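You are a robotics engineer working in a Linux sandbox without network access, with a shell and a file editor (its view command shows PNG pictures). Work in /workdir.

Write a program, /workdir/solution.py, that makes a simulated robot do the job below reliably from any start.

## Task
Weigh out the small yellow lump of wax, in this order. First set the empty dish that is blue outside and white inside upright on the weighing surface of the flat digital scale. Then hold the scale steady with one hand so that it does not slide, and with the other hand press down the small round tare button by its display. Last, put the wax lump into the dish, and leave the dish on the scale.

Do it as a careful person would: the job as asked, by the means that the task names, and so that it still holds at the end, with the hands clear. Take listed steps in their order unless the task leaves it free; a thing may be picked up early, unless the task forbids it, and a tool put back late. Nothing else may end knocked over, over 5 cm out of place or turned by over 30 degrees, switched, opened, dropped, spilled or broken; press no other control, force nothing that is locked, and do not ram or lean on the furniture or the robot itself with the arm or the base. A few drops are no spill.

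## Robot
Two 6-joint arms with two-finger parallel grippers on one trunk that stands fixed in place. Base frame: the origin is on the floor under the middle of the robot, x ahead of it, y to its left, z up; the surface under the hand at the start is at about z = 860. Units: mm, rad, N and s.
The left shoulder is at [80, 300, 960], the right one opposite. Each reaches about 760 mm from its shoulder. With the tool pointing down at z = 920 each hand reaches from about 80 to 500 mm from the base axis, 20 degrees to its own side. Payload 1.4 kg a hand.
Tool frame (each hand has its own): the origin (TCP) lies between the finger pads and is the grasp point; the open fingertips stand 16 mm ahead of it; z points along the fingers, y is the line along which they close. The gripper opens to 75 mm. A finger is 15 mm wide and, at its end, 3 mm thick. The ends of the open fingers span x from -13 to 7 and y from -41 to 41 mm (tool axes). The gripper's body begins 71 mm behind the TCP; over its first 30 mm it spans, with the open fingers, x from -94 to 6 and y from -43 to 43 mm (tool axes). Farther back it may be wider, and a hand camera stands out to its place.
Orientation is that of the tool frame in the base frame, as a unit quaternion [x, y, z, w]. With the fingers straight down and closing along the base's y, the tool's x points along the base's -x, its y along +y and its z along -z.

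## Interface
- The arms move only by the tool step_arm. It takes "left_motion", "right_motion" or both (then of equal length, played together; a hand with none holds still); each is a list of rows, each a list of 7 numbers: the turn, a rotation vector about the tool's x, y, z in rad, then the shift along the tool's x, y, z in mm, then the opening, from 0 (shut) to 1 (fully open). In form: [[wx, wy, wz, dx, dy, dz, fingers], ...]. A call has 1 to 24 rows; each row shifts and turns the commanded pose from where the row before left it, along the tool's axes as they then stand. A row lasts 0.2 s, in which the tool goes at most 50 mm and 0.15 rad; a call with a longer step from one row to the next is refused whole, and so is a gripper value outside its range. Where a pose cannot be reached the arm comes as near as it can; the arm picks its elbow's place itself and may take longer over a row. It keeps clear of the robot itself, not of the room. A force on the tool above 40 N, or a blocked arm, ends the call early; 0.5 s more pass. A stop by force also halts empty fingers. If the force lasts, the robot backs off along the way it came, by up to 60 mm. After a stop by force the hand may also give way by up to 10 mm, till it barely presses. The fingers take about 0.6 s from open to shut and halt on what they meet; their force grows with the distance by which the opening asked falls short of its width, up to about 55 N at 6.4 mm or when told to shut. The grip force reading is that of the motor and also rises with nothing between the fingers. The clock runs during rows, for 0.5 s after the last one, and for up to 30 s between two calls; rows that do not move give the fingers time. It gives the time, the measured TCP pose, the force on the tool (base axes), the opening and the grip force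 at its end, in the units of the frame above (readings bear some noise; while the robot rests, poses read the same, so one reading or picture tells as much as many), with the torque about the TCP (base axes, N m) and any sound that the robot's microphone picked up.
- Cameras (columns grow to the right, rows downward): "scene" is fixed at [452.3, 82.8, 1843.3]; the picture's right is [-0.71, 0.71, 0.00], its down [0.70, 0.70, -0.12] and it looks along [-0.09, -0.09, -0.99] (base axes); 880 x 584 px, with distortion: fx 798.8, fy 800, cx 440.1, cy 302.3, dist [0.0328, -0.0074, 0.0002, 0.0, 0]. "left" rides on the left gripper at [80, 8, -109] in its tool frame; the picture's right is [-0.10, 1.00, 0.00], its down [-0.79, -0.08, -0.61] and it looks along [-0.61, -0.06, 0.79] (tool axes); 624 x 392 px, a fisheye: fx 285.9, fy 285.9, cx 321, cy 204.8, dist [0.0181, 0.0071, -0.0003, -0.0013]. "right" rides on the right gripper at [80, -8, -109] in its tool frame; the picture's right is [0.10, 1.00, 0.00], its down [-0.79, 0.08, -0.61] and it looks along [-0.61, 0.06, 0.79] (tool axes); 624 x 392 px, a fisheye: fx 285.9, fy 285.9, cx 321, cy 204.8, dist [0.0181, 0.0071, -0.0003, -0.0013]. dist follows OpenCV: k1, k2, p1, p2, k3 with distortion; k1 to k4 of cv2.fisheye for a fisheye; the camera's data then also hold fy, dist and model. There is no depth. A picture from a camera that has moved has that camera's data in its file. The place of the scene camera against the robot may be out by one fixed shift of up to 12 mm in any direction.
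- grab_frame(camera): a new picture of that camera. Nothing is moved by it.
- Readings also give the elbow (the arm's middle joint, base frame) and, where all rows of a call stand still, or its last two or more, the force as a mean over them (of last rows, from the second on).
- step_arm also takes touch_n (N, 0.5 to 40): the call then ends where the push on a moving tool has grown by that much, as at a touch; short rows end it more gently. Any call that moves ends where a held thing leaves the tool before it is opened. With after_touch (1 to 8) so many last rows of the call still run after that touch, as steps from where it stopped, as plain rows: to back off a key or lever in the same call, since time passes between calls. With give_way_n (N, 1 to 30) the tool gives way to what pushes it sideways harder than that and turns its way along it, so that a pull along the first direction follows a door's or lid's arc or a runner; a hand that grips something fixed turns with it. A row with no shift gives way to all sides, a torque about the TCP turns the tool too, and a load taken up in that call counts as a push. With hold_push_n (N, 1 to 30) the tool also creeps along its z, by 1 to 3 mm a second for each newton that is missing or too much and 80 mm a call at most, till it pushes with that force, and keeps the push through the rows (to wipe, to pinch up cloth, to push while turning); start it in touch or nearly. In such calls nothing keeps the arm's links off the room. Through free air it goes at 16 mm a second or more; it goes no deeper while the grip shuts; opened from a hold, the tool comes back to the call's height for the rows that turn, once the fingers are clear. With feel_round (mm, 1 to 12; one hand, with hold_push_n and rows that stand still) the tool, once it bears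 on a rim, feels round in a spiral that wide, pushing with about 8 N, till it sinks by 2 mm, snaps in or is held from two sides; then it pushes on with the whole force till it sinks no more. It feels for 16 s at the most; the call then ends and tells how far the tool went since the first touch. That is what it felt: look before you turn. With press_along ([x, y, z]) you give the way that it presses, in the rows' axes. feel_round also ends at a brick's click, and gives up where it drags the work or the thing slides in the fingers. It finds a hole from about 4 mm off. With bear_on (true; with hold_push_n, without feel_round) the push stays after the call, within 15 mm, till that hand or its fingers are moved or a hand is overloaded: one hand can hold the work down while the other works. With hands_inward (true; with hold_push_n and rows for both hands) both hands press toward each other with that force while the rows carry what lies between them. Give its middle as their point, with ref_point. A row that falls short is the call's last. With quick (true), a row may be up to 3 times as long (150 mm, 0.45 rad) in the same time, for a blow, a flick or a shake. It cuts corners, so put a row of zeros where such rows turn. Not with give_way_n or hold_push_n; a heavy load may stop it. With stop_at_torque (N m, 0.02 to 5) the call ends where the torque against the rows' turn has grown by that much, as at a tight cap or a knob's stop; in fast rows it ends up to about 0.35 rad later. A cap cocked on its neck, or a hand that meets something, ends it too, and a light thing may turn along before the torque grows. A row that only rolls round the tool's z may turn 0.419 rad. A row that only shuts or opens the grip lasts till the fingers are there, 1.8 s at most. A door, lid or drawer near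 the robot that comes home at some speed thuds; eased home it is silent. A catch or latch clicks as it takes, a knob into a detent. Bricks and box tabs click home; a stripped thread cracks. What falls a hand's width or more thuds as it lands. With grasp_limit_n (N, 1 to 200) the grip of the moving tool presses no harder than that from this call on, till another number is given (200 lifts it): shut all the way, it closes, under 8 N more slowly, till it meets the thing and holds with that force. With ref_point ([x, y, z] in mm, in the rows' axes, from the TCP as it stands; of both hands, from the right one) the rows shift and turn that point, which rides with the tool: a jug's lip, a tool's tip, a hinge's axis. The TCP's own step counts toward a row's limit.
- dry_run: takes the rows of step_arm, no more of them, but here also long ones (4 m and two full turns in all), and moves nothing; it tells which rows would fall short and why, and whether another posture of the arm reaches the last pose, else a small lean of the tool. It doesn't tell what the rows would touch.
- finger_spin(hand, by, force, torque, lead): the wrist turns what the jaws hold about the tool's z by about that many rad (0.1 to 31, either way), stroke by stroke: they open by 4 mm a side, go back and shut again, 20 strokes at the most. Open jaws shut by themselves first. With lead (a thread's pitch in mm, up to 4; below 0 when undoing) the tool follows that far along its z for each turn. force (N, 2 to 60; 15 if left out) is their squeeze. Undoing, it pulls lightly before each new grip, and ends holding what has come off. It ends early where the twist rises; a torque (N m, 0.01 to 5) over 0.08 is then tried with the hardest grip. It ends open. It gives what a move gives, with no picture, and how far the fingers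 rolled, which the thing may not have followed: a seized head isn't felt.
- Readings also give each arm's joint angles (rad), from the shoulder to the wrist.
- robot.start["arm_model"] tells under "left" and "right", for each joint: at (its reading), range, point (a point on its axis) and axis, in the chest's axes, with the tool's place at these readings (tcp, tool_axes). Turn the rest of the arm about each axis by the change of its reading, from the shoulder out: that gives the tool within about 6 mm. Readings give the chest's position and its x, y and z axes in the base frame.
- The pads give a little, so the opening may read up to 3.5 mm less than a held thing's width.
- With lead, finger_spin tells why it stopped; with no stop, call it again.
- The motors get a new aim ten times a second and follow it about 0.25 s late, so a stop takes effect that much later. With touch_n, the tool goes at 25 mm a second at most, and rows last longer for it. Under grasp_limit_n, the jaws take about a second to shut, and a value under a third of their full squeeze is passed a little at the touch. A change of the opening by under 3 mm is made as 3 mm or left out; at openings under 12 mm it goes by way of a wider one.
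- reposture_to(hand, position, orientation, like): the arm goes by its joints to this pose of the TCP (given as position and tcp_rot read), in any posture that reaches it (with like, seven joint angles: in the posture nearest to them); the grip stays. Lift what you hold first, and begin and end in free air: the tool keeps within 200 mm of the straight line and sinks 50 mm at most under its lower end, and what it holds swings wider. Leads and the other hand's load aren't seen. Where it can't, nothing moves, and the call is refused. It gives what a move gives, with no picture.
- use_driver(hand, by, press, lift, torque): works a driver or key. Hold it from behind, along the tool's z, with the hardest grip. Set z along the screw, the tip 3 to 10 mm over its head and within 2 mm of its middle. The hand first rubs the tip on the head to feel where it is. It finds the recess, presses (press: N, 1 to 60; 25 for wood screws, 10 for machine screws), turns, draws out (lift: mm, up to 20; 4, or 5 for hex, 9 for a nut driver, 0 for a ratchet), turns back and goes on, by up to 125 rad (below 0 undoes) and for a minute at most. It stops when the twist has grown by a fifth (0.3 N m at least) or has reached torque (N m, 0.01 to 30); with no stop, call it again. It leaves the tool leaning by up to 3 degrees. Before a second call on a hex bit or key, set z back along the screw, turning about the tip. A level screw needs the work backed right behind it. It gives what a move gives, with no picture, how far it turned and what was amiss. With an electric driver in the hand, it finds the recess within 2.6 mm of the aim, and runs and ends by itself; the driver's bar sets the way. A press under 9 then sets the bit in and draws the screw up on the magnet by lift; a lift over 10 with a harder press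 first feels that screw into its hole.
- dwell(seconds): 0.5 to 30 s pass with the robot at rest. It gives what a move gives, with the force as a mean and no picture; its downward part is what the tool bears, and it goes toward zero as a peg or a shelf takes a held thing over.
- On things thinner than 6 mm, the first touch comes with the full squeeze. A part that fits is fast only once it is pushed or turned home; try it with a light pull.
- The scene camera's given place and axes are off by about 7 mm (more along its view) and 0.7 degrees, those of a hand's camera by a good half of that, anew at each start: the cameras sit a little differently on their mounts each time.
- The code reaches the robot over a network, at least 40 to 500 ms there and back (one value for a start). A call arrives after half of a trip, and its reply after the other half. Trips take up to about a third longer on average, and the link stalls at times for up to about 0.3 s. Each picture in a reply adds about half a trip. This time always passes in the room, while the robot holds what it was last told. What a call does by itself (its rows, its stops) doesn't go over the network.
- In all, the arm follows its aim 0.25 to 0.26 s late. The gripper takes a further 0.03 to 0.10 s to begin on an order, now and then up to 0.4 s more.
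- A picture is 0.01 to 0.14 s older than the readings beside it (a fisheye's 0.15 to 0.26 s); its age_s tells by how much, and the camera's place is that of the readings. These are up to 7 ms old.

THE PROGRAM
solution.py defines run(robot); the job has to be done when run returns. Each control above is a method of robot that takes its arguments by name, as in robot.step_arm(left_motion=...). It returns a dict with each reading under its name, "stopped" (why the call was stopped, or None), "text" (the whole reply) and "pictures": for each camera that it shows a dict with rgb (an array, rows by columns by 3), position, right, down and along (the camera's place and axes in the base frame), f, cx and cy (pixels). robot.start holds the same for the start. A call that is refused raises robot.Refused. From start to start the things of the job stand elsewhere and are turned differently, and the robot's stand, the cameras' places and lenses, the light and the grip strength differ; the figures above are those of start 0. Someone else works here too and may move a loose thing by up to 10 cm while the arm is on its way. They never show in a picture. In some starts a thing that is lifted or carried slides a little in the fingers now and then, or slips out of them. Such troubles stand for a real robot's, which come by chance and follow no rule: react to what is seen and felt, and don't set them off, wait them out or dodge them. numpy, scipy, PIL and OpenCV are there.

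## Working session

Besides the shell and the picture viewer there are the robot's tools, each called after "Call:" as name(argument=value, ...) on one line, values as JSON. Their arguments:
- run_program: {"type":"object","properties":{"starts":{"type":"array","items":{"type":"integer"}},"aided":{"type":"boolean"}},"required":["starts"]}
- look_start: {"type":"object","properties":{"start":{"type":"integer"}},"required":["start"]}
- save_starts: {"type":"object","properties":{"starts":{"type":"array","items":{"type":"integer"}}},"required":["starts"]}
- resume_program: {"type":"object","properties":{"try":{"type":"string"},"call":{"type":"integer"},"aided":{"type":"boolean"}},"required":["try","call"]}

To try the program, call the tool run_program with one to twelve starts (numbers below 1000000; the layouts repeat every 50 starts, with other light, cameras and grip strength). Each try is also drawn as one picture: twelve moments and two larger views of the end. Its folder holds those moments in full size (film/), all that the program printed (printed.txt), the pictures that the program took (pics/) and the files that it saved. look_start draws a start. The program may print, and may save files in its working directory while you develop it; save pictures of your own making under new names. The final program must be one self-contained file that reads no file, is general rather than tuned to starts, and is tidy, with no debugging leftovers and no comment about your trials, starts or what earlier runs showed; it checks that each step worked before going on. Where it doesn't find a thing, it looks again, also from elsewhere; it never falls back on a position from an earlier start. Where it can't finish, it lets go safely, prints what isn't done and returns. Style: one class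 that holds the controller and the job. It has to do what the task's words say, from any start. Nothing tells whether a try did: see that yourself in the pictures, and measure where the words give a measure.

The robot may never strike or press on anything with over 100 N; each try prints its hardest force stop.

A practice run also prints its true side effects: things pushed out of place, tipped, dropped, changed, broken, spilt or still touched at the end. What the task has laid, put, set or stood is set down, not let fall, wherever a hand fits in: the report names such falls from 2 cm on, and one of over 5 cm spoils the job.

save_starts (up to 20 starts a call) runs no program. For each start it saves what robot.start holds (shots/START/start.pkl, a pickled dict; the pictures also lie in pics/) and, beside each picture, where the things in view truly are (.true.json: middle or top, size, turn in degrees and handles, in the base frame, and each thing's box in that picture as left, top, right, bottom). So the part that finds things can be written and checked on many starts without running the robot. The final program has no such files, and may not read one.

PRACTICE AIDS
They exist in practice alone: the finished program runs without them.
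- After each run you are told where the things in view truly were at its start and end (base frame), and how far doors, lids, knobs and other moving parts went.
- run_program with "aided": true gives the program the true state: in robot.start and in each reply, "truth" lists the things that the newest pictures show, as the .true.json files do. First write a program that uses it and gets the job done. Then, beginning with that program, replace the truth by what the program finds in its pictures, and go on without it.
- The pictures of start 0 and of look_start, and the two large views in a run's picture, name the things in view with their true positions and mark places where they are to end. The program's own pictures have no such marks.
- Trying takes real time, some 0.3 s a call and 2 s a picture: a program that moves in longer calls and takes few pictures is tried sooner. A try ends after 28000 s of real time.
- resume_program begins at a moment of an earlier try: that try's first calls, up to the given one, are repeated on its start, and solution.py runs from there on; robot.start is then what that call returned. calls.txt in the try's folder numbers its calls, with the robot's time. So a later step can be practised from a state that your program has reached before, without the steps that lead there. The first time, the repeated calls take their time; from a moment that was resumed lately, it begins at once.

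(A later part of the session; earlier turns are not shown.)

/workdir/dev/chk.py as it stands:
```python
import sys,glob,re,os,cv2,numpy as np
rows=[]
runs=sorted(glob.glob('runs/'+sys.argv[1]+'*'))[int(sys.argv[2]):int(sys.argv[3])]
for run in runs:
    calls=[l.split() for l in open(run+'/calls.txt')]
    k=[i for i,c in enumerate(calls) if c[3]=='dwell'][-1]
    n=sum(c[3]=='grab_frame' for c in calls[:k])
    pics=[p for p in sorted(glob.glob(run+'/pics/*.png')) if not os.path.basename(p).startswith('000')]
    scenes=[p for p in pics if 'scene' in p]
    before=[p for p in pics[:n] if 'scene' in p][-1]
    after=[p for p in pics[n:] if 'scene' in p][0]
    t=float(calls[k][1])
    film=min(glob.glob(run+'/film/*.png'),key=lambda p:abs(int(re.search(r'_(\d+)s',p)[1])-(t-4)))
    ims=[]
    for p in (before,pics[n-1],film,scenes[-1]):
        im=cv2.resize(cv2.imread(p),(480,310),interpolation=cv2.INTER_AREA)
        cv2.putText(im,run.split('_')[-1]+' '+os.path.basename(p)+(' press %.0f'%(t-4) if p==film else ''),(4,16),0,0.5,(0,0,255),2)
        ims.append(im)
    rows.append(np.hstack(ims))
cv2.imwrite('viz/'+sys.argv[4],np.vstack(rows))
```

Call:
run_program(starts=[1058,1059,1060,1061,1062,1063,1064,1065,1066,1067,1068,1070], aided=false)

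```text
start 1058: the program ran to its end; ended at 212 s after 94 calls; force stops 0; side effects: none; picture: runs/064_start1058/film.png
truly, at the start (base frame, mm): weighing dish middle [510.0, 272.0, 875.0], turned -105.0 degrees; pigment scale pan top [617.0, 9.0, 878.0], turned -95.0 degrees; pigment scale middle [599.0, 10.0, 869.0], turned -95.0 degrees; pigment scale tare button middle [509.0, -38.0, 879.0], slid to -0.0 (shut 0.0, open 2.0); wax lump middle [671.0, -196.0, 865.0], turned 53.0 degrees; pestle middle [557.0, 829.0, 954.0], turned -34.0 degrees; mortar middle [586.0, 810.0, 905.0], turned -60.0 degrees; recipe card middle [530.0, -680.0, 860.0], its own corners [[488.0, -619.0, 860.0], [497.0, -746.0, 860.0], [572.0, -741.0, 860.0], [563.0, -614.0, 860.0]], 100% lying open; white tissue middle [797.0, -174.0, 861.0], its own corners [[768.0, -100.0, 861.0], [727.0, -212.0, 860.0], [825.0, -248.0, 860.0], [866.0, -136.0, 862.0]], 100% lying open; batch stamp middle [680.0, -620.0, 899.0], turned -90.0 degrees; lilac tissue middle [799.0, -153.0, 860.0], its own corners [[777.0, -76.0, 860.0], [726.0, -184.0, 860.0], [821.0, -229.0, 860.0], [872.0, -121.0, 860.0]], 100% lying open; porcelain muller middle [735.0, 660.0, 911.0], turned -90.0 degrees; birch painting panel middle [830.0, -420.0, 869.0], turned -94.0 degrees
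truly, at the end (base frame, mm): weighing dish middle [628.0, 3.0, 893.0], turned -128.0 degrees; pigment scale pan top [617.0, 8.0, 878.0], turned -95.0 degrees; pigment scale middle [599.0, 10.0, 869.0], turned -95.0 degrees; pigment scale tare button middle [509.0, -38.0, 879.0], slid to -0.0 (shut 0.0, open 2.0); wax lump middle [628.0, 1.0, 891.0], turned 70.0 degrees; recipe card middle [530.0, -680.0, 860.0], its own corners [[488.0, -619.0, 860.0], [497.0, -746.0, 860.0], [572.0, -741.0, 860.0], [563.0, -614.0, 860.0]], 100% lying open; mortar middle [586.0, 810.0, 905.0], turned -60.0 degrees; ink pad middle [580.0, -850.0, 868.0], turned -90.0 degrees
truly, parts that move: pigment scale tare button slides from 0 (shut) to 2 (open) mm: -0 at the start, -0 to 2 on the way, -0 at the end
The wax is weighed out.

start 1059: the program ran to its end; ended at 229 s after 90 calls; force stops 0; side effects: none; picture: runs/064_start1059/film.png
truly, at the start (base frame, mm): weighing dish middle [661.0, 196.0, 875.0], turned -151.0 degrees; pigment scale pan top [513.0, -2.0, 878.0], turned -55.0 degrees; pigment scale middle [498.0, -12.0, 869.0], turned -55.0 degrees; pigment scale tare button middle [460.0, -107.0, 879.0], slid to -0.0 (shut 0.0, open 2.0); wax lump middle [458.0, -293.0, 865.0], turned -103.0 degrees; white tissue middle [747.0, -174.0, 861.0], its own corners [[718.0, -100.0, 861.0], [677.0, -212.0, 860.0], [775.0, -248.0, 860.0], [816.0, -136.0, 862.0]], 100% lying open; pigment spoon middle [750.0, 325.0, 867.0], turned 5.0 degrees; lilac tissue middle [749.0, -153.0, 860.0], its own corners [[727.0, -76.0, 860.0], [676.0, -184.0, 860.0], [771.0, -229.0, 860.0], [822.0, -121.0, 860.0]], 100% lying open; recipe card middle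 [480.0, -680.0, 860.0], its own corners [[438.0, -619.0, 860.0], [447.0, -746.0, 860.0], [522.0, -741.0, 860.0], [513.0, -614.0, 860.0]], 100% lying open; batch stamp middle [630.0, -620.0, 899.0], turned -90.0 degrees; birch painting panel middle [780.0, -420.0, 869.0], turned -94.0 degrees; navy jar lid middle [784.0, 181.0, 865.0], turned -90.0 degrees; granite grinding slab middle [765.0, 485.0, 870.0], turned -87.0 degrees; red-stained jar lid middle [747.0, 63.0, 865.0], turned 90.0 degrees; pencil middle [771.0, -92.0, 863.0], turned 157.0 degrees
truly, at the end (base frame, mm): weighing dish middle [519.0, -4.0, 893.0], turned -174.0 degrees; pigment scale pan top [513.0, -2.0, 878.0], turned -54.0 degrees; pigment scale middle [498.0, -12.0, 869.0], turned -54.0 degrees; pigment scale tare button middle [460.0, -107.0, 879.0], slid to -0.0 (shut 0.0, open 2.0); wax lump middle [514.0, -1.0, 891.0], turned -67.0 degrees; recipe card middle [480.0, -680.0, 860.0], its own corners [[438.0, -619.0, 860.0], [447.0, -746.0, 860.0], [522.0, -741.0, 860.0], [513.0, -614.0, 860.0]], 100% lying open; batch stamp middle [630.0, -620.0, 899.0], turned -90.0 degrees; pestle middle [507.0, 829.0, 954.0], turned -34.0 degrees; mortar middle [536.0, 810.0, 905.0], turned -60.0 degrees; ink pad middle [530.0, -850.0, 868.0], turned -90.0 degrees; porcelain muller middle [685.0, 660.0, 911.0], turned -90.0 degrees
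truly, parts that move: pigment scale tare button slides from 0 (shut) to 2 (open) mm: -0 at the start, -0 to 2 on the way, -0 at the end
The wax is weighed out.

start 1060: the program ran to its end; ended at 213 s after 91 calls; force stops 0; side effects: none; picture: runs/064_start1060/film.png
truly, at the start (base frame, mm): weighing dish middle [656.0, 178.0, 875.0], turned -46.0 degrees; pigment scale pan top [563.0, -39.0, 878.0], turned -94.0 degrees; pigment scale middle [545.0, -38.0, 869.0], turned -94.0 degrees; pigment scale tare button middle [455.0, -87.0, 879.0], slid to -0.0 (shut 0.0, open 2.0); wax lump middle [534.0, -157.0, 865.0], turned 159.0 degrees; white tissue middle [747.0, -224.0, 861.0], its own corners [[718.0, -150.0, 861.0], [677.0, -262.0, 860.0], [775.0, -298.0, 860.0], [816.0, -186.0, 862.0]], 100% lying open; lilac tissue middle [749.0, -203.0, 860.0], its own corners [[727.0, -126.0, 860.0], [676.0, -234.0, 860.0], [771.0, -279.0, 860.0], [822.0, -171.0, 860.0]], 100% lying open; pigment spoon middle [750.0, 275.0, 867.0], turned 5.0 degrees; granite grinding slab middle [765.0, 435.0, 870.0], turned -87.0 degrees; pencil middle [771.0, -142.0, 863.0], turned 157.0 degrees; birch painting panel middle [780.0, -470.0, 869.0], turned -94.0 degrees; navy jar lid middle [784.0, 131.0, 865.0], turned -90.0 degrees; porcelain muller middle [685.0, 610.0, 911.0], turned -90.0 degrees; batch stamp middle [630.0, -670.0, 899.0], turned -90.0 degrees; recipe card middle [480.0, -730.0, 860.0], its own corners [[438.0, -669.0, 860.0], [447.0, -796.0, 860.0], [522.0, -791.0, 860.0], [513.0, -664.0, 860.0]], 100% lying open; red pigment jar middle [782.0, -83.0, 917.0], turned -90.0 degrees
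truly, at the end (base frame, mm): weighing dish middle [565.0, -41.0, 893.0], turned -75.0 degrees; pigment scale pan top [563.0, -39.0, 878.0], turned -94.0 degrees; pigment scale middle [545.0, -38.0, 869.0], turned -94.0 degrees; pigment scale tare button middle [455.0, -87.0, 879.0], slid to -0.0 (shut 0.0, open 2.0); wax lump middle [567.0, -40.0, 891.0], turned -95.0 degrees; recipe card middle [480.0, -730.0, 860.0], its own corners [[438.0, -669.0, 860.0], [447.0, -796.0, 860.0], [522.0, -791.0, 860.0], [513.0, -664.0, 860.0]], 100% lying open; batch stamp middle [630.0, -670.0, 899.0], turned -90.0 degrees; porcelain muller middle [685.0, 610.0, 911.0], turned -90.0 degrees
truly, parts that move: pigment scale tare button slides from 0 (shut) to 2 (open) mm: -0 at the start, -0 to 2 on the way, -0 at the end; right hot plate heat dial turns from 210 (shut) to 0 (open) degrees: 210 at the start, 210 to 210 on the way, 210 at the end
The wax is weighed out.

start 1061: the program ran to its end; ended at 204 s after 81 calls; force stops 0; side effects: none; picture: runs/064_start1061/film.png
truly, at the start (base frame, mm): weighing dish middle [606.0, 182.0, 875.0], turned 166.0 degrees; pigment scale pan top [603.0, -96.0, 878.0], turned -106.0 degrees; pigment scale middle [586.0, -91.0, 869.0], turned -106.0 degrees; pigment scale tare button middle [488.0, -120.0, 879.0], slid to -0.0 (shut 0.0, open 2.0); wax lump middle [545.0, -278.0, 865.0], turned -53.0 degrees; white tissue middle [797.0, -274.0, 861.0], its own corners [[768.0, -200.0, 861.0], [727.0, -312.0, 860.0], [825.0, -348.0, 860.0], [866.0, -236.0, 862.0]], 100% lying open; lilac tissue middle [799.0, -253.0, 860.0], its own corners [[777.0, -176.0, 860.0], [726.0, -284.0, 860.0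], [821.0, -329.0, 860.0], [872.0, -221.0, 860.0]], 100% lying open; porcelain muller middle [735.0, 560.0, 911.0], turned -90.0 degrees; granite grinding slab middle [815.0, 385.0, 870.0], turned -87.0 degrees; pigment spoon middle [800.0, 225.0, 867.0], turned 5.0 degrees; pencil middle [821.0, -192.0, 863.0], turned 157.0 degrees
truly, at the end (base frame, mm): weighing dish middle [603.0, -96.0, 893.0], turned 135.0 degrees; pigment scale pan top [603.0, -96.0, 878.0], turned -106.0 degrees; pigment scale middle [586.0, -91.0, 869.0], turned -106.0 degrees; pigment scale tare button middle [488.0, -120.0, 879.0], slid to -0.0 (shut 0.0, open 2.0); wax lump middle [608.0, -91.0, 891.0], turned -132.0 degrees; mortar middle [586.0, 710.0, 905.0], turned -60.0 degrees; recipe card middle [530.0, -780.0, 860.0], its own corners [[488.0, -719.0, 860.0], [497.0, -846.0, 860.0], [572.0, -841.0, 860.0], [563.0, -714.0, 860.0]], 100% lying open; porcelain muller middle [735.0, 560.0, 911.0], turned -90.0 degrees
truly, parts that move: pigment scale tare button slides from 0 (shut) to 2 (open) mm: -0 at the start, -0 to 2 on the way, -0 at the end
The wax is weighed out.

start 1062: the program ran to its end; ended at 217 s after 89 calls; force stops 0; side effects: none; picture: runs/064_start1062/film.png
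truly, at the start (base frame, mm): weighing dish middle [578.0, 202.0, 875.0], turned 77.0 degrees; pigment scale pan top [550.0, -104.0, 878.0], turned -103.0 degrees; pigment scale middle [532.0, -100.0, 869.0], turned -103.0 degrees; pigment scale tare button middle [436.0, -135.0, 879.0], slid to -0.0 (shut 0.0, open 2.0); wax lump middle [612.0, -271.0, 865.0], turned 152.0 degrees; white tissue middle [747.0, -224.0, 861.0], its own corners [[718.0, -150.0, 861.0], [677.0, -262.0, 860.0], [775.0, -298.0, 860.0], [816.0, -186.0, 862.0]], 100% lying open; lilac tissue middle [749.0, -203.0, 860.0], its own corners [[727.0, -126.0, 860.0], [676.0, -234.0, 860.0], [771.0, -279.0, 860.0], [822.0, -171.0, 860.0]], 100% lying open; pigment spoon middle [750.0, 275.0, 867.0], turned 5.0 degrees; granite grinding slab middle [765.0, 435.0, 870.0], turned -87.0 degrees; pencil middle [771.0, -142.0, 863.0], turned 157.0 degrees; birch painting panel middle [780.0, -470.0, 869.0], turned -94.0 degrees; porcelain muller middle [685.0, 610.0, 911.0], turned -90.0 degrees; navy jar lid middle [784.0, 131.0, 865.0], turned -90.0 degrees; batch stamp middle [630.0, -670.0, 899.0], turned -90.0 degrees; recipe card middle [480.0, -730.0, 860.0], its own corners [[438.0, -669.0, 860.0], [447.0, -796.0, 860.0], [522.0, -791.0, 860.0], [513.0, -664.0, 860.0]], 100% lying open; red pigment jar middle [782.0, -83.0, 917.0], turned -90.0 degrees
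truly, at the end (base frame, mm): weighing dish middle [556.0, -120.0, 893.0], turned 42.0 degrees; pigment scale pan top [550.0, -104.0, 878.0], turned -103.0 degrees; pigment scale middle [532.0, -100.0, 869.0], turned -103.0 degrees; pigment scale tare button middle [436.0, -135.0, 879.0], slid to -0.0 (shut 0.0, open 2.0); wax lump middle [558.0, -116.0, 891.0], turned 174.0 degrees; recipe card middle [480.0, -730.0, 860.0], its own corners [[438.0, -669.0, 860.0], [447.0, -796.0, 860.0], [522.0, -791.0, 860.0], [513.0, -664.0, 860.0]], 100% lying open; pestle middle [507.0, 779.0, 954.0], turned -34.0 degrees; mortar middle [536.0, 760.0, 905.0], turned -60.0 degrees; porcelain muller middle [685.0, 610.0, 911.0], turned -90.0 degrees
truly, parts that move: pigment scale tare button slides from 0 (shut) to 2 (open) mm: -0 at the start, -0 to 2 on the way, -0 at the end
The wax is weighed out.

start 1063: the program ran to its end; ended at 208 s after 87 calls; force stops 0; side effects: none; picture: runs/064_start1063/film.png
truly, at the start (base frame, mm): weighing dish middle [537.0, 252.0, 875.0], turned 177.0 degrees; pigment scale pan top [560.0, -10.0, 878.0], turned -56.0 degrees; pigment scale middle [545.0, -20.0, 869.0], turned -56.0 degrees; pigment scale tare button middle [504.0, -114.0, 879.0], slid to -0.0 (shut 0.0, open 2.0); wax lump middle [584.0, -190.0, 865.0], turned 49.0 degrees; recipe card middle [530.0, -680.0, 860.0], its own corners [[488.0, -619.0, 860.0], [497.0, -746.0, 860.0], [572.0, -741.0, 860.0], [563.0, -614.0, 860.0]], 100% lying open; white tissue middle [797.0, -174.0, 861.0], its own corners [[768.0, -100.0, 861.0], [727.0, -212.0, 860.0], [825.0, -248.0, 860.0], [866.0, -136.0, 862.0]], 100% lying open; batch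 stamp middle [680.0, -620.0, 899.0], turned -90.0 degrees; pigment spoon middle [800.0, 325.0, 867.0], turned 5.0 degrees; lilac tissue middle [799.0, -153.0, 860.0], its own corners [[777.0, -76.0, 860.0], [726.0, -184.0, 860.0], [821.0, -229.0, 860.0], [872.0, -121.0, 860.0]], 100% lying open; birch painting panel middle [830.0, -420.0, 869.0], turned -94.0 degrees
truly, at the end (base frame, mm): weighing dish middle [572.0, -23.0, 893.0], turned 149.0 degrees; pigment scale pan top [560.0, -10.0, 878.0], turned -56.0 degrees; pigment scale middle [545.0, -20.0, 869.0], turned -56.0 degrees; pigment scale tare button middle [505.0, -114.0, 879.0], slid to -0.0 (shut 0.0, open 2.0); wax lump middle [574.0, -22.0, 891.0], turned 65.0 degrees; recipe card middle [530.0, -680.0, 860.0], its own corners [[488.0, -619.0, 860.0], [497.0, -746.0, 860.0], [572.0, -741.0, 860.0], [563.0, -614.0, 860.0]], 100% lying open; batch stamp middle [680.0, -620.0, 899.0], turned -90.0 degrees; mortar middle [586.0, 810.0, 905.0], turned -60.0 degrees
truly, parts that move: pigment scale tare button slides from 0 (shut) to 2 (open) mm: -0 at the start, -0 to 2 on the way, -0 at the end
The wax is weighed out.

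start 1064: the program ran to its end; ended at 206 s after 80 calls; force stops 0; side effects: none; picture: runs/064_start1064/film.png
truly, at the start (base frame, mm): weighing dish middle [500.0, 236.0, 875.0], turned 126.0 degrees; pigment scale pan top [549.0, -42.0, 878.0], turned -77.0 degrees; pigment scale middle [531.0, -46.0, 869.0], turned -77.0 degrees; pigment scale tare button middle [459.0, -119.0, 879.0], slid to -0.0 (shut 0.0, open 2.0); wax lump middle [413.0, -210.0, 865.0], turned 1.0 degrees; white tissue middle [747.0, -224.0, 861.0], its own corners [[718.0, -150.0, 861.0], [677.0, -262.0, 860.0], [775.0, -298.0, 860.0], [816.0, -186.0, 862.0]], 100% lying open; lilac tissue middle [749.0, -203.0, 860.0], its own corners [[727.0, -126.0, 860.0], [676.0, -234.0, 860.0], [771.0, -279.0, 860.0], [822.0, -171.0, 860.0]], 100% lying open; pigment spoon middle [750.0, 275.0, 867.0], turned 5.0 degrees; granite grinding slab middle [765.0, 435.0, 870.0], turned -87.0 degrees; pencil middle [771.0, -142.0, 863.0], turned 157.0 degrees; birch painting panel middle [780.0, -470.0, 869.0], turned -94.0 degrees; porcelain muller middle [685.0, 610.0, 911.0], turned -90.0 degrees; navy jar lid middle [784.0, 131.0, 865.0], turned -90.0 degrees; batch stamp middle [630.0, -670.0, 899.0], turned -90.0 degrees; recipe card middle [480.0, -730.0, 860.0], its own corners [[438.0, -669.0, 860.0], [447.0, -796.0, 860.0], [522.0, -791.0, 860.0], [513.0, -664.0, 860.0]], 100% lying open; red pigment jar middle [782.0, -83.0, 917.0], turned -90.0 degrees
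truly, at the end (base frame, mm): weighing dish middle [560.0, -43.0, 893.0], turned 97.0 degrees; pigment scale pan top [549.0, -42.0, 878.0], turned -77.0 degrees; pigment scale middle [531.0, -46.0, 869.0], turned -77.0 degrees; pigment scale tare button middle [460.0, -119.0, 879.0], slid to -0.0 (shut 0.0, open 2.0); wax lump middle [563.0, -40.0, 891.0], turned 11.0 degrees; recipe card middle [480.0, -730.0, 860.0], its own corners [[438.0, -669.0, 860.0], [447.0, -796.0, 860.0], [522.0, -791.0, 860.0], [513.0, -664.0, 860.0]], 100% lying open; pestle middle [507.0, 779.0, 954.0], turned -34.0 degrees; mortar middle [536.0, 760.0, 905.0], turned -60.0 degrees; batch stamp middle [630.0, -670.0, 899.0], turned -90.0 degrees; porcelain muller middle [685.0, 610.0, 911.0], turned -90.0 degrees
truly, parts that move: pigment scale tare button slides from 0 (shut) to 2 (open) mm: -0 at the start, -0 to 2 on the way, -0 at the end
The wax is weighed out.

start 1065: the program ran to its end; ended at 232 s after 100 calls; force stops 0; side effects: none; picture: runs/064_start1065/film.png
truly, at the start (base frame, mm): weighing dish middle [641.0, 167.0, 875.0], turned -143.0 degrees; pigment scale pan top [606.0, -73.0, 878.0], turned -64.0 degrees; pigment scale middle [590.0, -81.0, 869.0], turned -64.0 degrees; pigment scale tare button middle [537.0, -169.0, 879.0], slid to -0.0 (shut 0.0, open 2.0); wax lump middle [640.0, -247.0, 865.0], turned -164.0 degrees; white tissue middle [797.0, -224.0, 861.0], its own corners [[768.0, -150.0, 861.0], [727.0, -262.0, 860.0], [825.0, -298.0, 860.0], [866.0, -186.0, 862.0]], 100% lying open; lilac tissue middle [799.0, -203.0, 860.0], its own corners [[777.0, -126.0, 860.0], [726.0, -234.0, 860.0], [821.0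, -279.0, 860.0], [872.0, -171.0, 860.0]], 100% lying open; pigment spoon middle [800.0, 275.0, 867.0], turned 5.0 degrees; granite grinding slab middle [815.0, 435.0, 870.0], turned -87.0 degrees; recipe card middle [530.0, -730.0, 860.0], its own corners [[488.0, -669.0, 860.0], [497.0, -796.0, 860.0], [572.0, -791.0, 860.0], [563.0, -664.0, 860.0]], 100% lying open
truly, at the end (base frame, mm): weighing dish middle [600.0, -75.0, 893.0], turned -170.0 degrees; pigment scale pan top [606.0, -73.0, 878.0], turned -63.0 degrees; pigment scale middle [590.0, -81.0, 869.0], turned -63.0 degrees; pigment scale tare button middle [538.0, -169.0, 879.0], slid to -0.0 (shut 0.0, open 2.0); wax lump middle [601.0, -73.0, 891.0], turned -145.0 degrees; recipe card middle [530.0, -730.0, 860.0], its own corners [[488.0, -669.0, 860.0], [497.0, -796.0, 860.0], [572.0, -791.0, 860.0], [563.0, -664.0, 860.0]], 100% lying open; mortar middle [586.0, 760.0, 905.0], turned -60.0 degrees; batch stamp middle [680.0, -670.0, 899.0], turned -90.0 degrees; porcelain muller middle [735.0, 610.0, 911.0], turned -90.0 degrees
truly, parts that move: pigment scale tare button slides from 0 (shut) to 2 (open) mm: -0 at the start, -0 to 2 on the way, -0 at the end
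The wax is weighed out.

start 1066: the program ran to its end; ended at 193 s after 82 calls; force stops 0; side effects: none; picture: runs/064_start1066/film.png
truly, at the start (base frame, mm): weighing dish middle [505.0, 241.0, 875.0], turned -83.0 degrees; pigment scale pan top [562.0, 10.0, 878.0], turned -93.0 degrees; pigment scale middle [544.0, 11.0, 869.0], turned -93.0 degrees; pigment scale tare button middle [455.0, -39.0, 879.0], slid to -0.0 (shut 0.0, open 2.0); wax lump middle [562.0, -219.0, 865.0], turned -124.0 degrees; white tissue middle [747.0, -174.0, 861.0], its own corners [[718.0, -100.0, 861.0], [677.0, -212.0, 860.0], [775.0, -248.0, 860.0], [816.0, -136.0, 862.0]], 100% lying open; pigment spoon middle [750.0, 325.0, 867.0], turned 5.0 degrees; lilac tissue middle [749.0, -153.0, 860.0], its own corners [[727.0, -76.0, 860.0], [676.0, -184.0, 860.0], [771.0, -229.0, 860.0], [822.0, -121.0, 860.0]], 100% lying open; recipe card middle [480.0, -680.0, 860.0], its own corners [[438.0, -619.0, 860.0], [447.0, -746.0, 860.0], [522.0, -741.0, 860.0], [513.0, -614.0, 860.0]], 100% lying open; batch stamp middle [630.0, -620.0, 899.0], turned -90.0 degrees; birch painting panel middle [780.0, -420.0, 869.0], turned -94.0 degrees; navy jar lid middle [784.0, 181.0, 865.0], turned -90.0 degrees; granite grinding slab middle [765.0, 485.0, 870.0], turned -87.0 degrees; red-stained jar lid middle [747.0, 63.0, 865.0], turned 90.0 degrees; pencil middle [771.0, -92.0, 863.0], turned 157.0 degrees
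truly, at the end (base frame, mm): weighing dish middle [580.0, -5.0, 893.0], turned -104.0 degrees; pigment scale pan top [562.0, 10.0, 878.0], turned -93.0 degrees; pigment scale middle [544.0, 11.0, 869.0], turned -93.0 degrees; pigment scale tare button middle [455.0, -40.0, 879.0], slid to -0.0 (shut 0.0, open 2.0); wax lump middle [586.0, 3.0, 891.0], turned 155.0 degrees; recipe card middle [480.0, -680.0, 860.0], its own corners [[438.0, -619.0, 860.0], [447.0, -746.0, 860.0], [522.0, -741.0, 860.0], [513.0, -614.0, 860.0]], 100% lying open; mortar middle [536.0, 810.0, 905.0], turned -60.0 degrees; porcelain muller middle [685.0, 660.0, 911.0], turned -90.0 degrees
truly, parts that move: pigment scale tare button slides from 0 (shut) to 2 (open) mm: -0 at the start, -0 to 2 on the way, -0 at the end
The wax is weighed out.

start 1067: the program ran to its end; ended at 236 s after 91 calls; force stops 0; side effects: none; picture: runs/064_start1067/film.png
truly, at the start (base frame, mm): weighing dish middle [592.0, 281.0, 875.0], turned 156.0 degrees; pigment scale pan top [584.0, -36.0, 878.0], turned -83.0 degrees; pigment scale middle [566.0, -38.0, 869.0], turned -83.0 degrees; pigment scale tare button middle [488.0, -104.0, 879.0], slid to -0.0 (shut 0.0, open 2.0); wax lump middle [524.0, -306.0, 865.0], turned 138.0 degrees; recipe card middle [530.0, -680.0, 860.0], its own corners [[488.0, -619.0, 860.0], [497.0, -746.0, 860.0], [572.0, -741.0, 860.0], [563.0, -614.0, 860.0]], 100% lying open; white tissue middle [797.0, -174.0, 861.0], its own corners [[768.0, -100.0, 861.0], [727.0, -212.0, 860.0], [825.0, -248.0, 860.0], [866.0, -136.0, 862.0]], 100% lying open; pigment spoon middle [800.0, 325.0, 867.0], turned 5.0 degrees; batch stamp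 middle [680.0, -620.0, 899.0], turned -90.0 degrees; lilac tissue middle [799.0, -153.0, 860.0], its own corners [[777.0, -76.0, 860.0], [726.0, -184.0, 860.0], [821.0, -229.0, 860.0], [872.0, -121.0, 860.0]], 100% lying open; birch painting panel middle [830.0, -420.0, 869.0], turned -94.0 degrees
truly, at the end (base frame, mm): weighing dish middle [588.0, -39.0, 893.0], turned 129.0 degrees; pigment scale pan top [584.0, -36.0, 878.0], turned -83.0 degrees; pigment scale middle [566.0, -38.0, 869.0], turned -83.0 degrees; pigment scale tare button middle [488.0, -104.0, 879.0], slid to -0.0 (shut 0.0, open 2.0); wax lump middle [593.0, -34.0, 891.0], turned -118.0 degrees; recipe card middle [530.0, -680.0, 860.0], its own corners [[488.0, -619.0, 860.0], [497.0, -746.0, 860.0], [572.0, -741.0, 860.0], [563.0, -614.0, 860.0]], 100% lying open; batch stamp middle [680.0, -620.0, 899.0], turned -90.0 degrees; ink pad middle [580.0, -850.0, 868.0], turned -90.0 degrees
truly, parts that move: pigment scale tare button slides from 0 (shut) to 2 (open) mm: -0 at the start, -0 to 2 on the way, -0 at the end
The wax is weighed out.

start 1068: the program ran to its end; ended at 203 s after 88 calls; force stops 0; side effects: none; picture: runs/064_start1068/film.png
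truly, at the start (base frame, mm): weighing dish middle [557.0, 140.0, 875.0], turned 44.0 degrees; pigment scale pan top [498.0, -184.0, 878.0], turned -85.0 degrees; pigment scale middle [480.0, -186.0, 869.0], turned -85.0 degrees; pigment scale tare button middle [399.0, -248.0, 879.0], slid to -0.0 (shut 0.0, open 2.0); wax lump middle [599.0, -404.0, 865.0], turned 155.0 degrees; granite grinding slab middle [765.0, 385.0, 870.0], turned -87.0 degrees; pigment spoon middle [750.0, 225.0, 867.0], turned 5.0 degrees; porcelain muller middle [685.0, 560.0, 911.0], turned -90.0 degrees; mortar middle [536.0, 710.0, 905.0], turned -60.0 degrees; white tissue middle [747.0, -274.0, 861.0], its own corners [[718.0, -200.0, 861.0], [677.0, -312.0, 860.0], [775.0, -348.0, 860.0], [816.0, -236.0, 862.0]], 100% lying open; navy jar lid middle [784.0, 81.0, 865.0], turned -90.0 degrees; lilac tissue middle [749.0, -253.0, 860.0], its own corners [[727.0, -176.0, 860.0], [676.0, -284.0, 860.0], [771.0, -329.0, 860.0], [822.0, -221.0, 860.0]], 100% lying open
truly, at the end (base frame, mm): weighing dish middle [501.0, -174.0, 893.0], turned 13.0 degrees; pigment scale pan top [498.0, -185.0, 878.0], turned -85.0 degrees; pigment scale middle [480.0, -186.0, 869.0], turned -85.0 degrees; pigment scale tare button middle [399.0, -248.0, 879.0], slid to -0.0 (shut 0.0, open 2.0); wax lump middle [505.0, -177.0, 891.0], turned -81.0 degrees; mortar middle [536.0, 710.0, 905.0], turned -60.0 degrees; recipe card middle [480.0, -780.0, 860.0], its own corners [[438.0, -719.0, 860.0], [447.0, -846.0, 860.0], [522.0, -841.0, 860.0], [513.0, -714.0, 860.0]], 100% lying open; porcelain muller middle [685.0, 560.0, 911.0], turned -90.0 degrees; batch stamp middle [630.0, -720.0, 899.0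], turned -90.0 degrees
truly, parts that move: pigment scale tare button slides from 0 (shut) to 2 (open) mm: -0 at the start, -0 to 2 on the way, -0 at the end
The wax is weighed out.

start 1070: the program ran to its end; ended at 202 s after 83 calls; force stops 0; side effects: none; picture: runs/064_start1070/film.png
truly, at the start (base frame, mm): weighing dish middle [722.0, 70.0, 875.0], turned -65.0 degrees; pigment scale pan top [607.0, -110.0, 878.0], turned -92.0 degrees; pigment scale middle [589.0, -109.0, 869.0], turned -92.0 degrees; pigment scale tare button middle [501.0, -161.0, 879.0], slid to -0.0 (shut 0.0, open 2.0); wax lump middle [505.0, -377.0, 865.0], turned 42.0 degrees; white tissue middle [797.0, -274.0, 861.0], its own corners [[768.0, -200.0, 861.0], [727.0, -312.0, 860.0], [825.0, -348.0, 860.0], [866.0, -236.0, 862.0]], 100% lying open; lilac tissue middle [799.0, -253.0, 860.0], its own corners [[777.0, -176.0, 860.0], [726.0, -284.0, 860.0], [821.0, -329.0, 860.0], [872.0, -221.0, 860.0]], 100% lying open; porcelain muller middle [735.0, 560.0, 911.0], turned -90.0 degrees; granite grinding slab middle [815.0, 385.0, 870.0], turned -87.0 degrees; pigment spoon middle [800.0, 225.0, 867.0], turned 5.0 degrees; pencil middle [821.0, -192.0, 863.0], turned 157.0 degrees
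truly, at the end (base frame, mm): weighing dish middle [606.0, -110.0, 893.0], turned -75.0 degrees; pigment scale pan top [607.0, -110.0, 878.0], turned -92.0 degrees; pigment scale middle [589.0, -109.0, 869.0], turned -92.0 degrees; pigment scale tare button middle [501.0, -161.0, 879.0], slid to -0.0 (shut 0.0, open 2.0); wax lump middle [613.0, -108.0, 891.0], turned 70.0 degrees; mortar middle [586.0, 710.0, 905.0], turned -60.0 degrees; recipe card middle [530.0, -780.0, 860.0], its own corners [[488.0, -719.0, 860.0], [497.0, -846.0, 860.0], [572.0, -841.0, 860.0], [563.0, -714.0, 860.0]], 100% lying open; porcelain muller middle [735.0, 560.0, 911.0], turned -90.0 degrees
truly, parts that move: pigment scale tare button slides from 0 (shut) to 2 (open) mm: -0 at the start, -0 to 2 on the way, -0 at the end
Trouble: the dish slid in the fingers.
The wax is weighed out.
```

```bash
cd /workdir && python3 dev/chk.py 064 0 4 c1.png && python3 dev/chk.py 064 4 8 c2.png && python3 dev/chk.py 064 8 12 c3.png && for r in runs/064_*; do echo "$r: $(cat $r/printed.txt | tr '\n' '|')"; done; head -50 runs/064_start1070/calls.txt | cut -c1-160
```

```text
runs/064_start1058: The wax is weighed out.|
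runs/064_start1059: The wax is weighed out.|
runs/064_start1060: The wax is weighed out.|
runs/064_start1061: The wax is weighed out.|
runs/064_start1062: The wax is weighed out.|
runs/064_start1063: The wax is weighed out.|
runs/064_start1064: The wax is weighed out.|
runs/064_start1065: The wax is weighed out.|
runs/064_start1066: The wax is weighed out.|
runs/064_start1067: The wax is weighed out.|
runs/064_start1068: The wax is weighed out.|
runs/064_start1070: Trouble: the dish slid in the fingers.|The wax is weighed out.|
1 2.1 s step_arm
2 5.6 s step_arm
3 7.6 s step_arm
4 11.2 s step_arm
5 11.4 s grab_frame
6 17.4 s step_arm
7 23.0 s step_arm
8 26.8 s step_arm
9 27.0 s grab_frame
10 29.2 s step_arm
11 29.5 s grab_frame
12 31.3 s step_arm
13 35.6 s step_arm
14 35.8 s grab_frame
15 39.9 s step_arm
16 42.0 s step_arm
17 43.6 s step_arm
18 46.3 s step_arm
19 48.0 s step_arm
20 49.4 s step_arm
21 52.0 s step_arm
22 54.6 s step_arm
23 54.8 s grab_frame
24 61.1 s step_arm
25 62.4 s step_arm
26 64.1 s step_arm
27 65.9 s step_arm
28 71.5 s step_arm
29 76.4 s step_arm
30 76.6 s grab_frame
31 84.0 s step_arm
32 89.8 s step_arm
33 91.7 s step_arm
34 91.9 s grab_frame
35 94.6 s step_arm
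36 94.9 s grab_frame
37 97.7 s step_arm
38 101.3 s step_arm
39 106.6 s step_arm
40 111.4 s step_arm
41 111.6 s grab_frame
42 114.5 s step_arm
43 114.7 s grab_frame
44 117.5 s step_arm
45 121.0 s step_arm
46 122.8 s step_arm
47 124.1 s step_arm
48 125.8 s dwell
49 127.4 s step_arm
50 132.4 s step_arm
```

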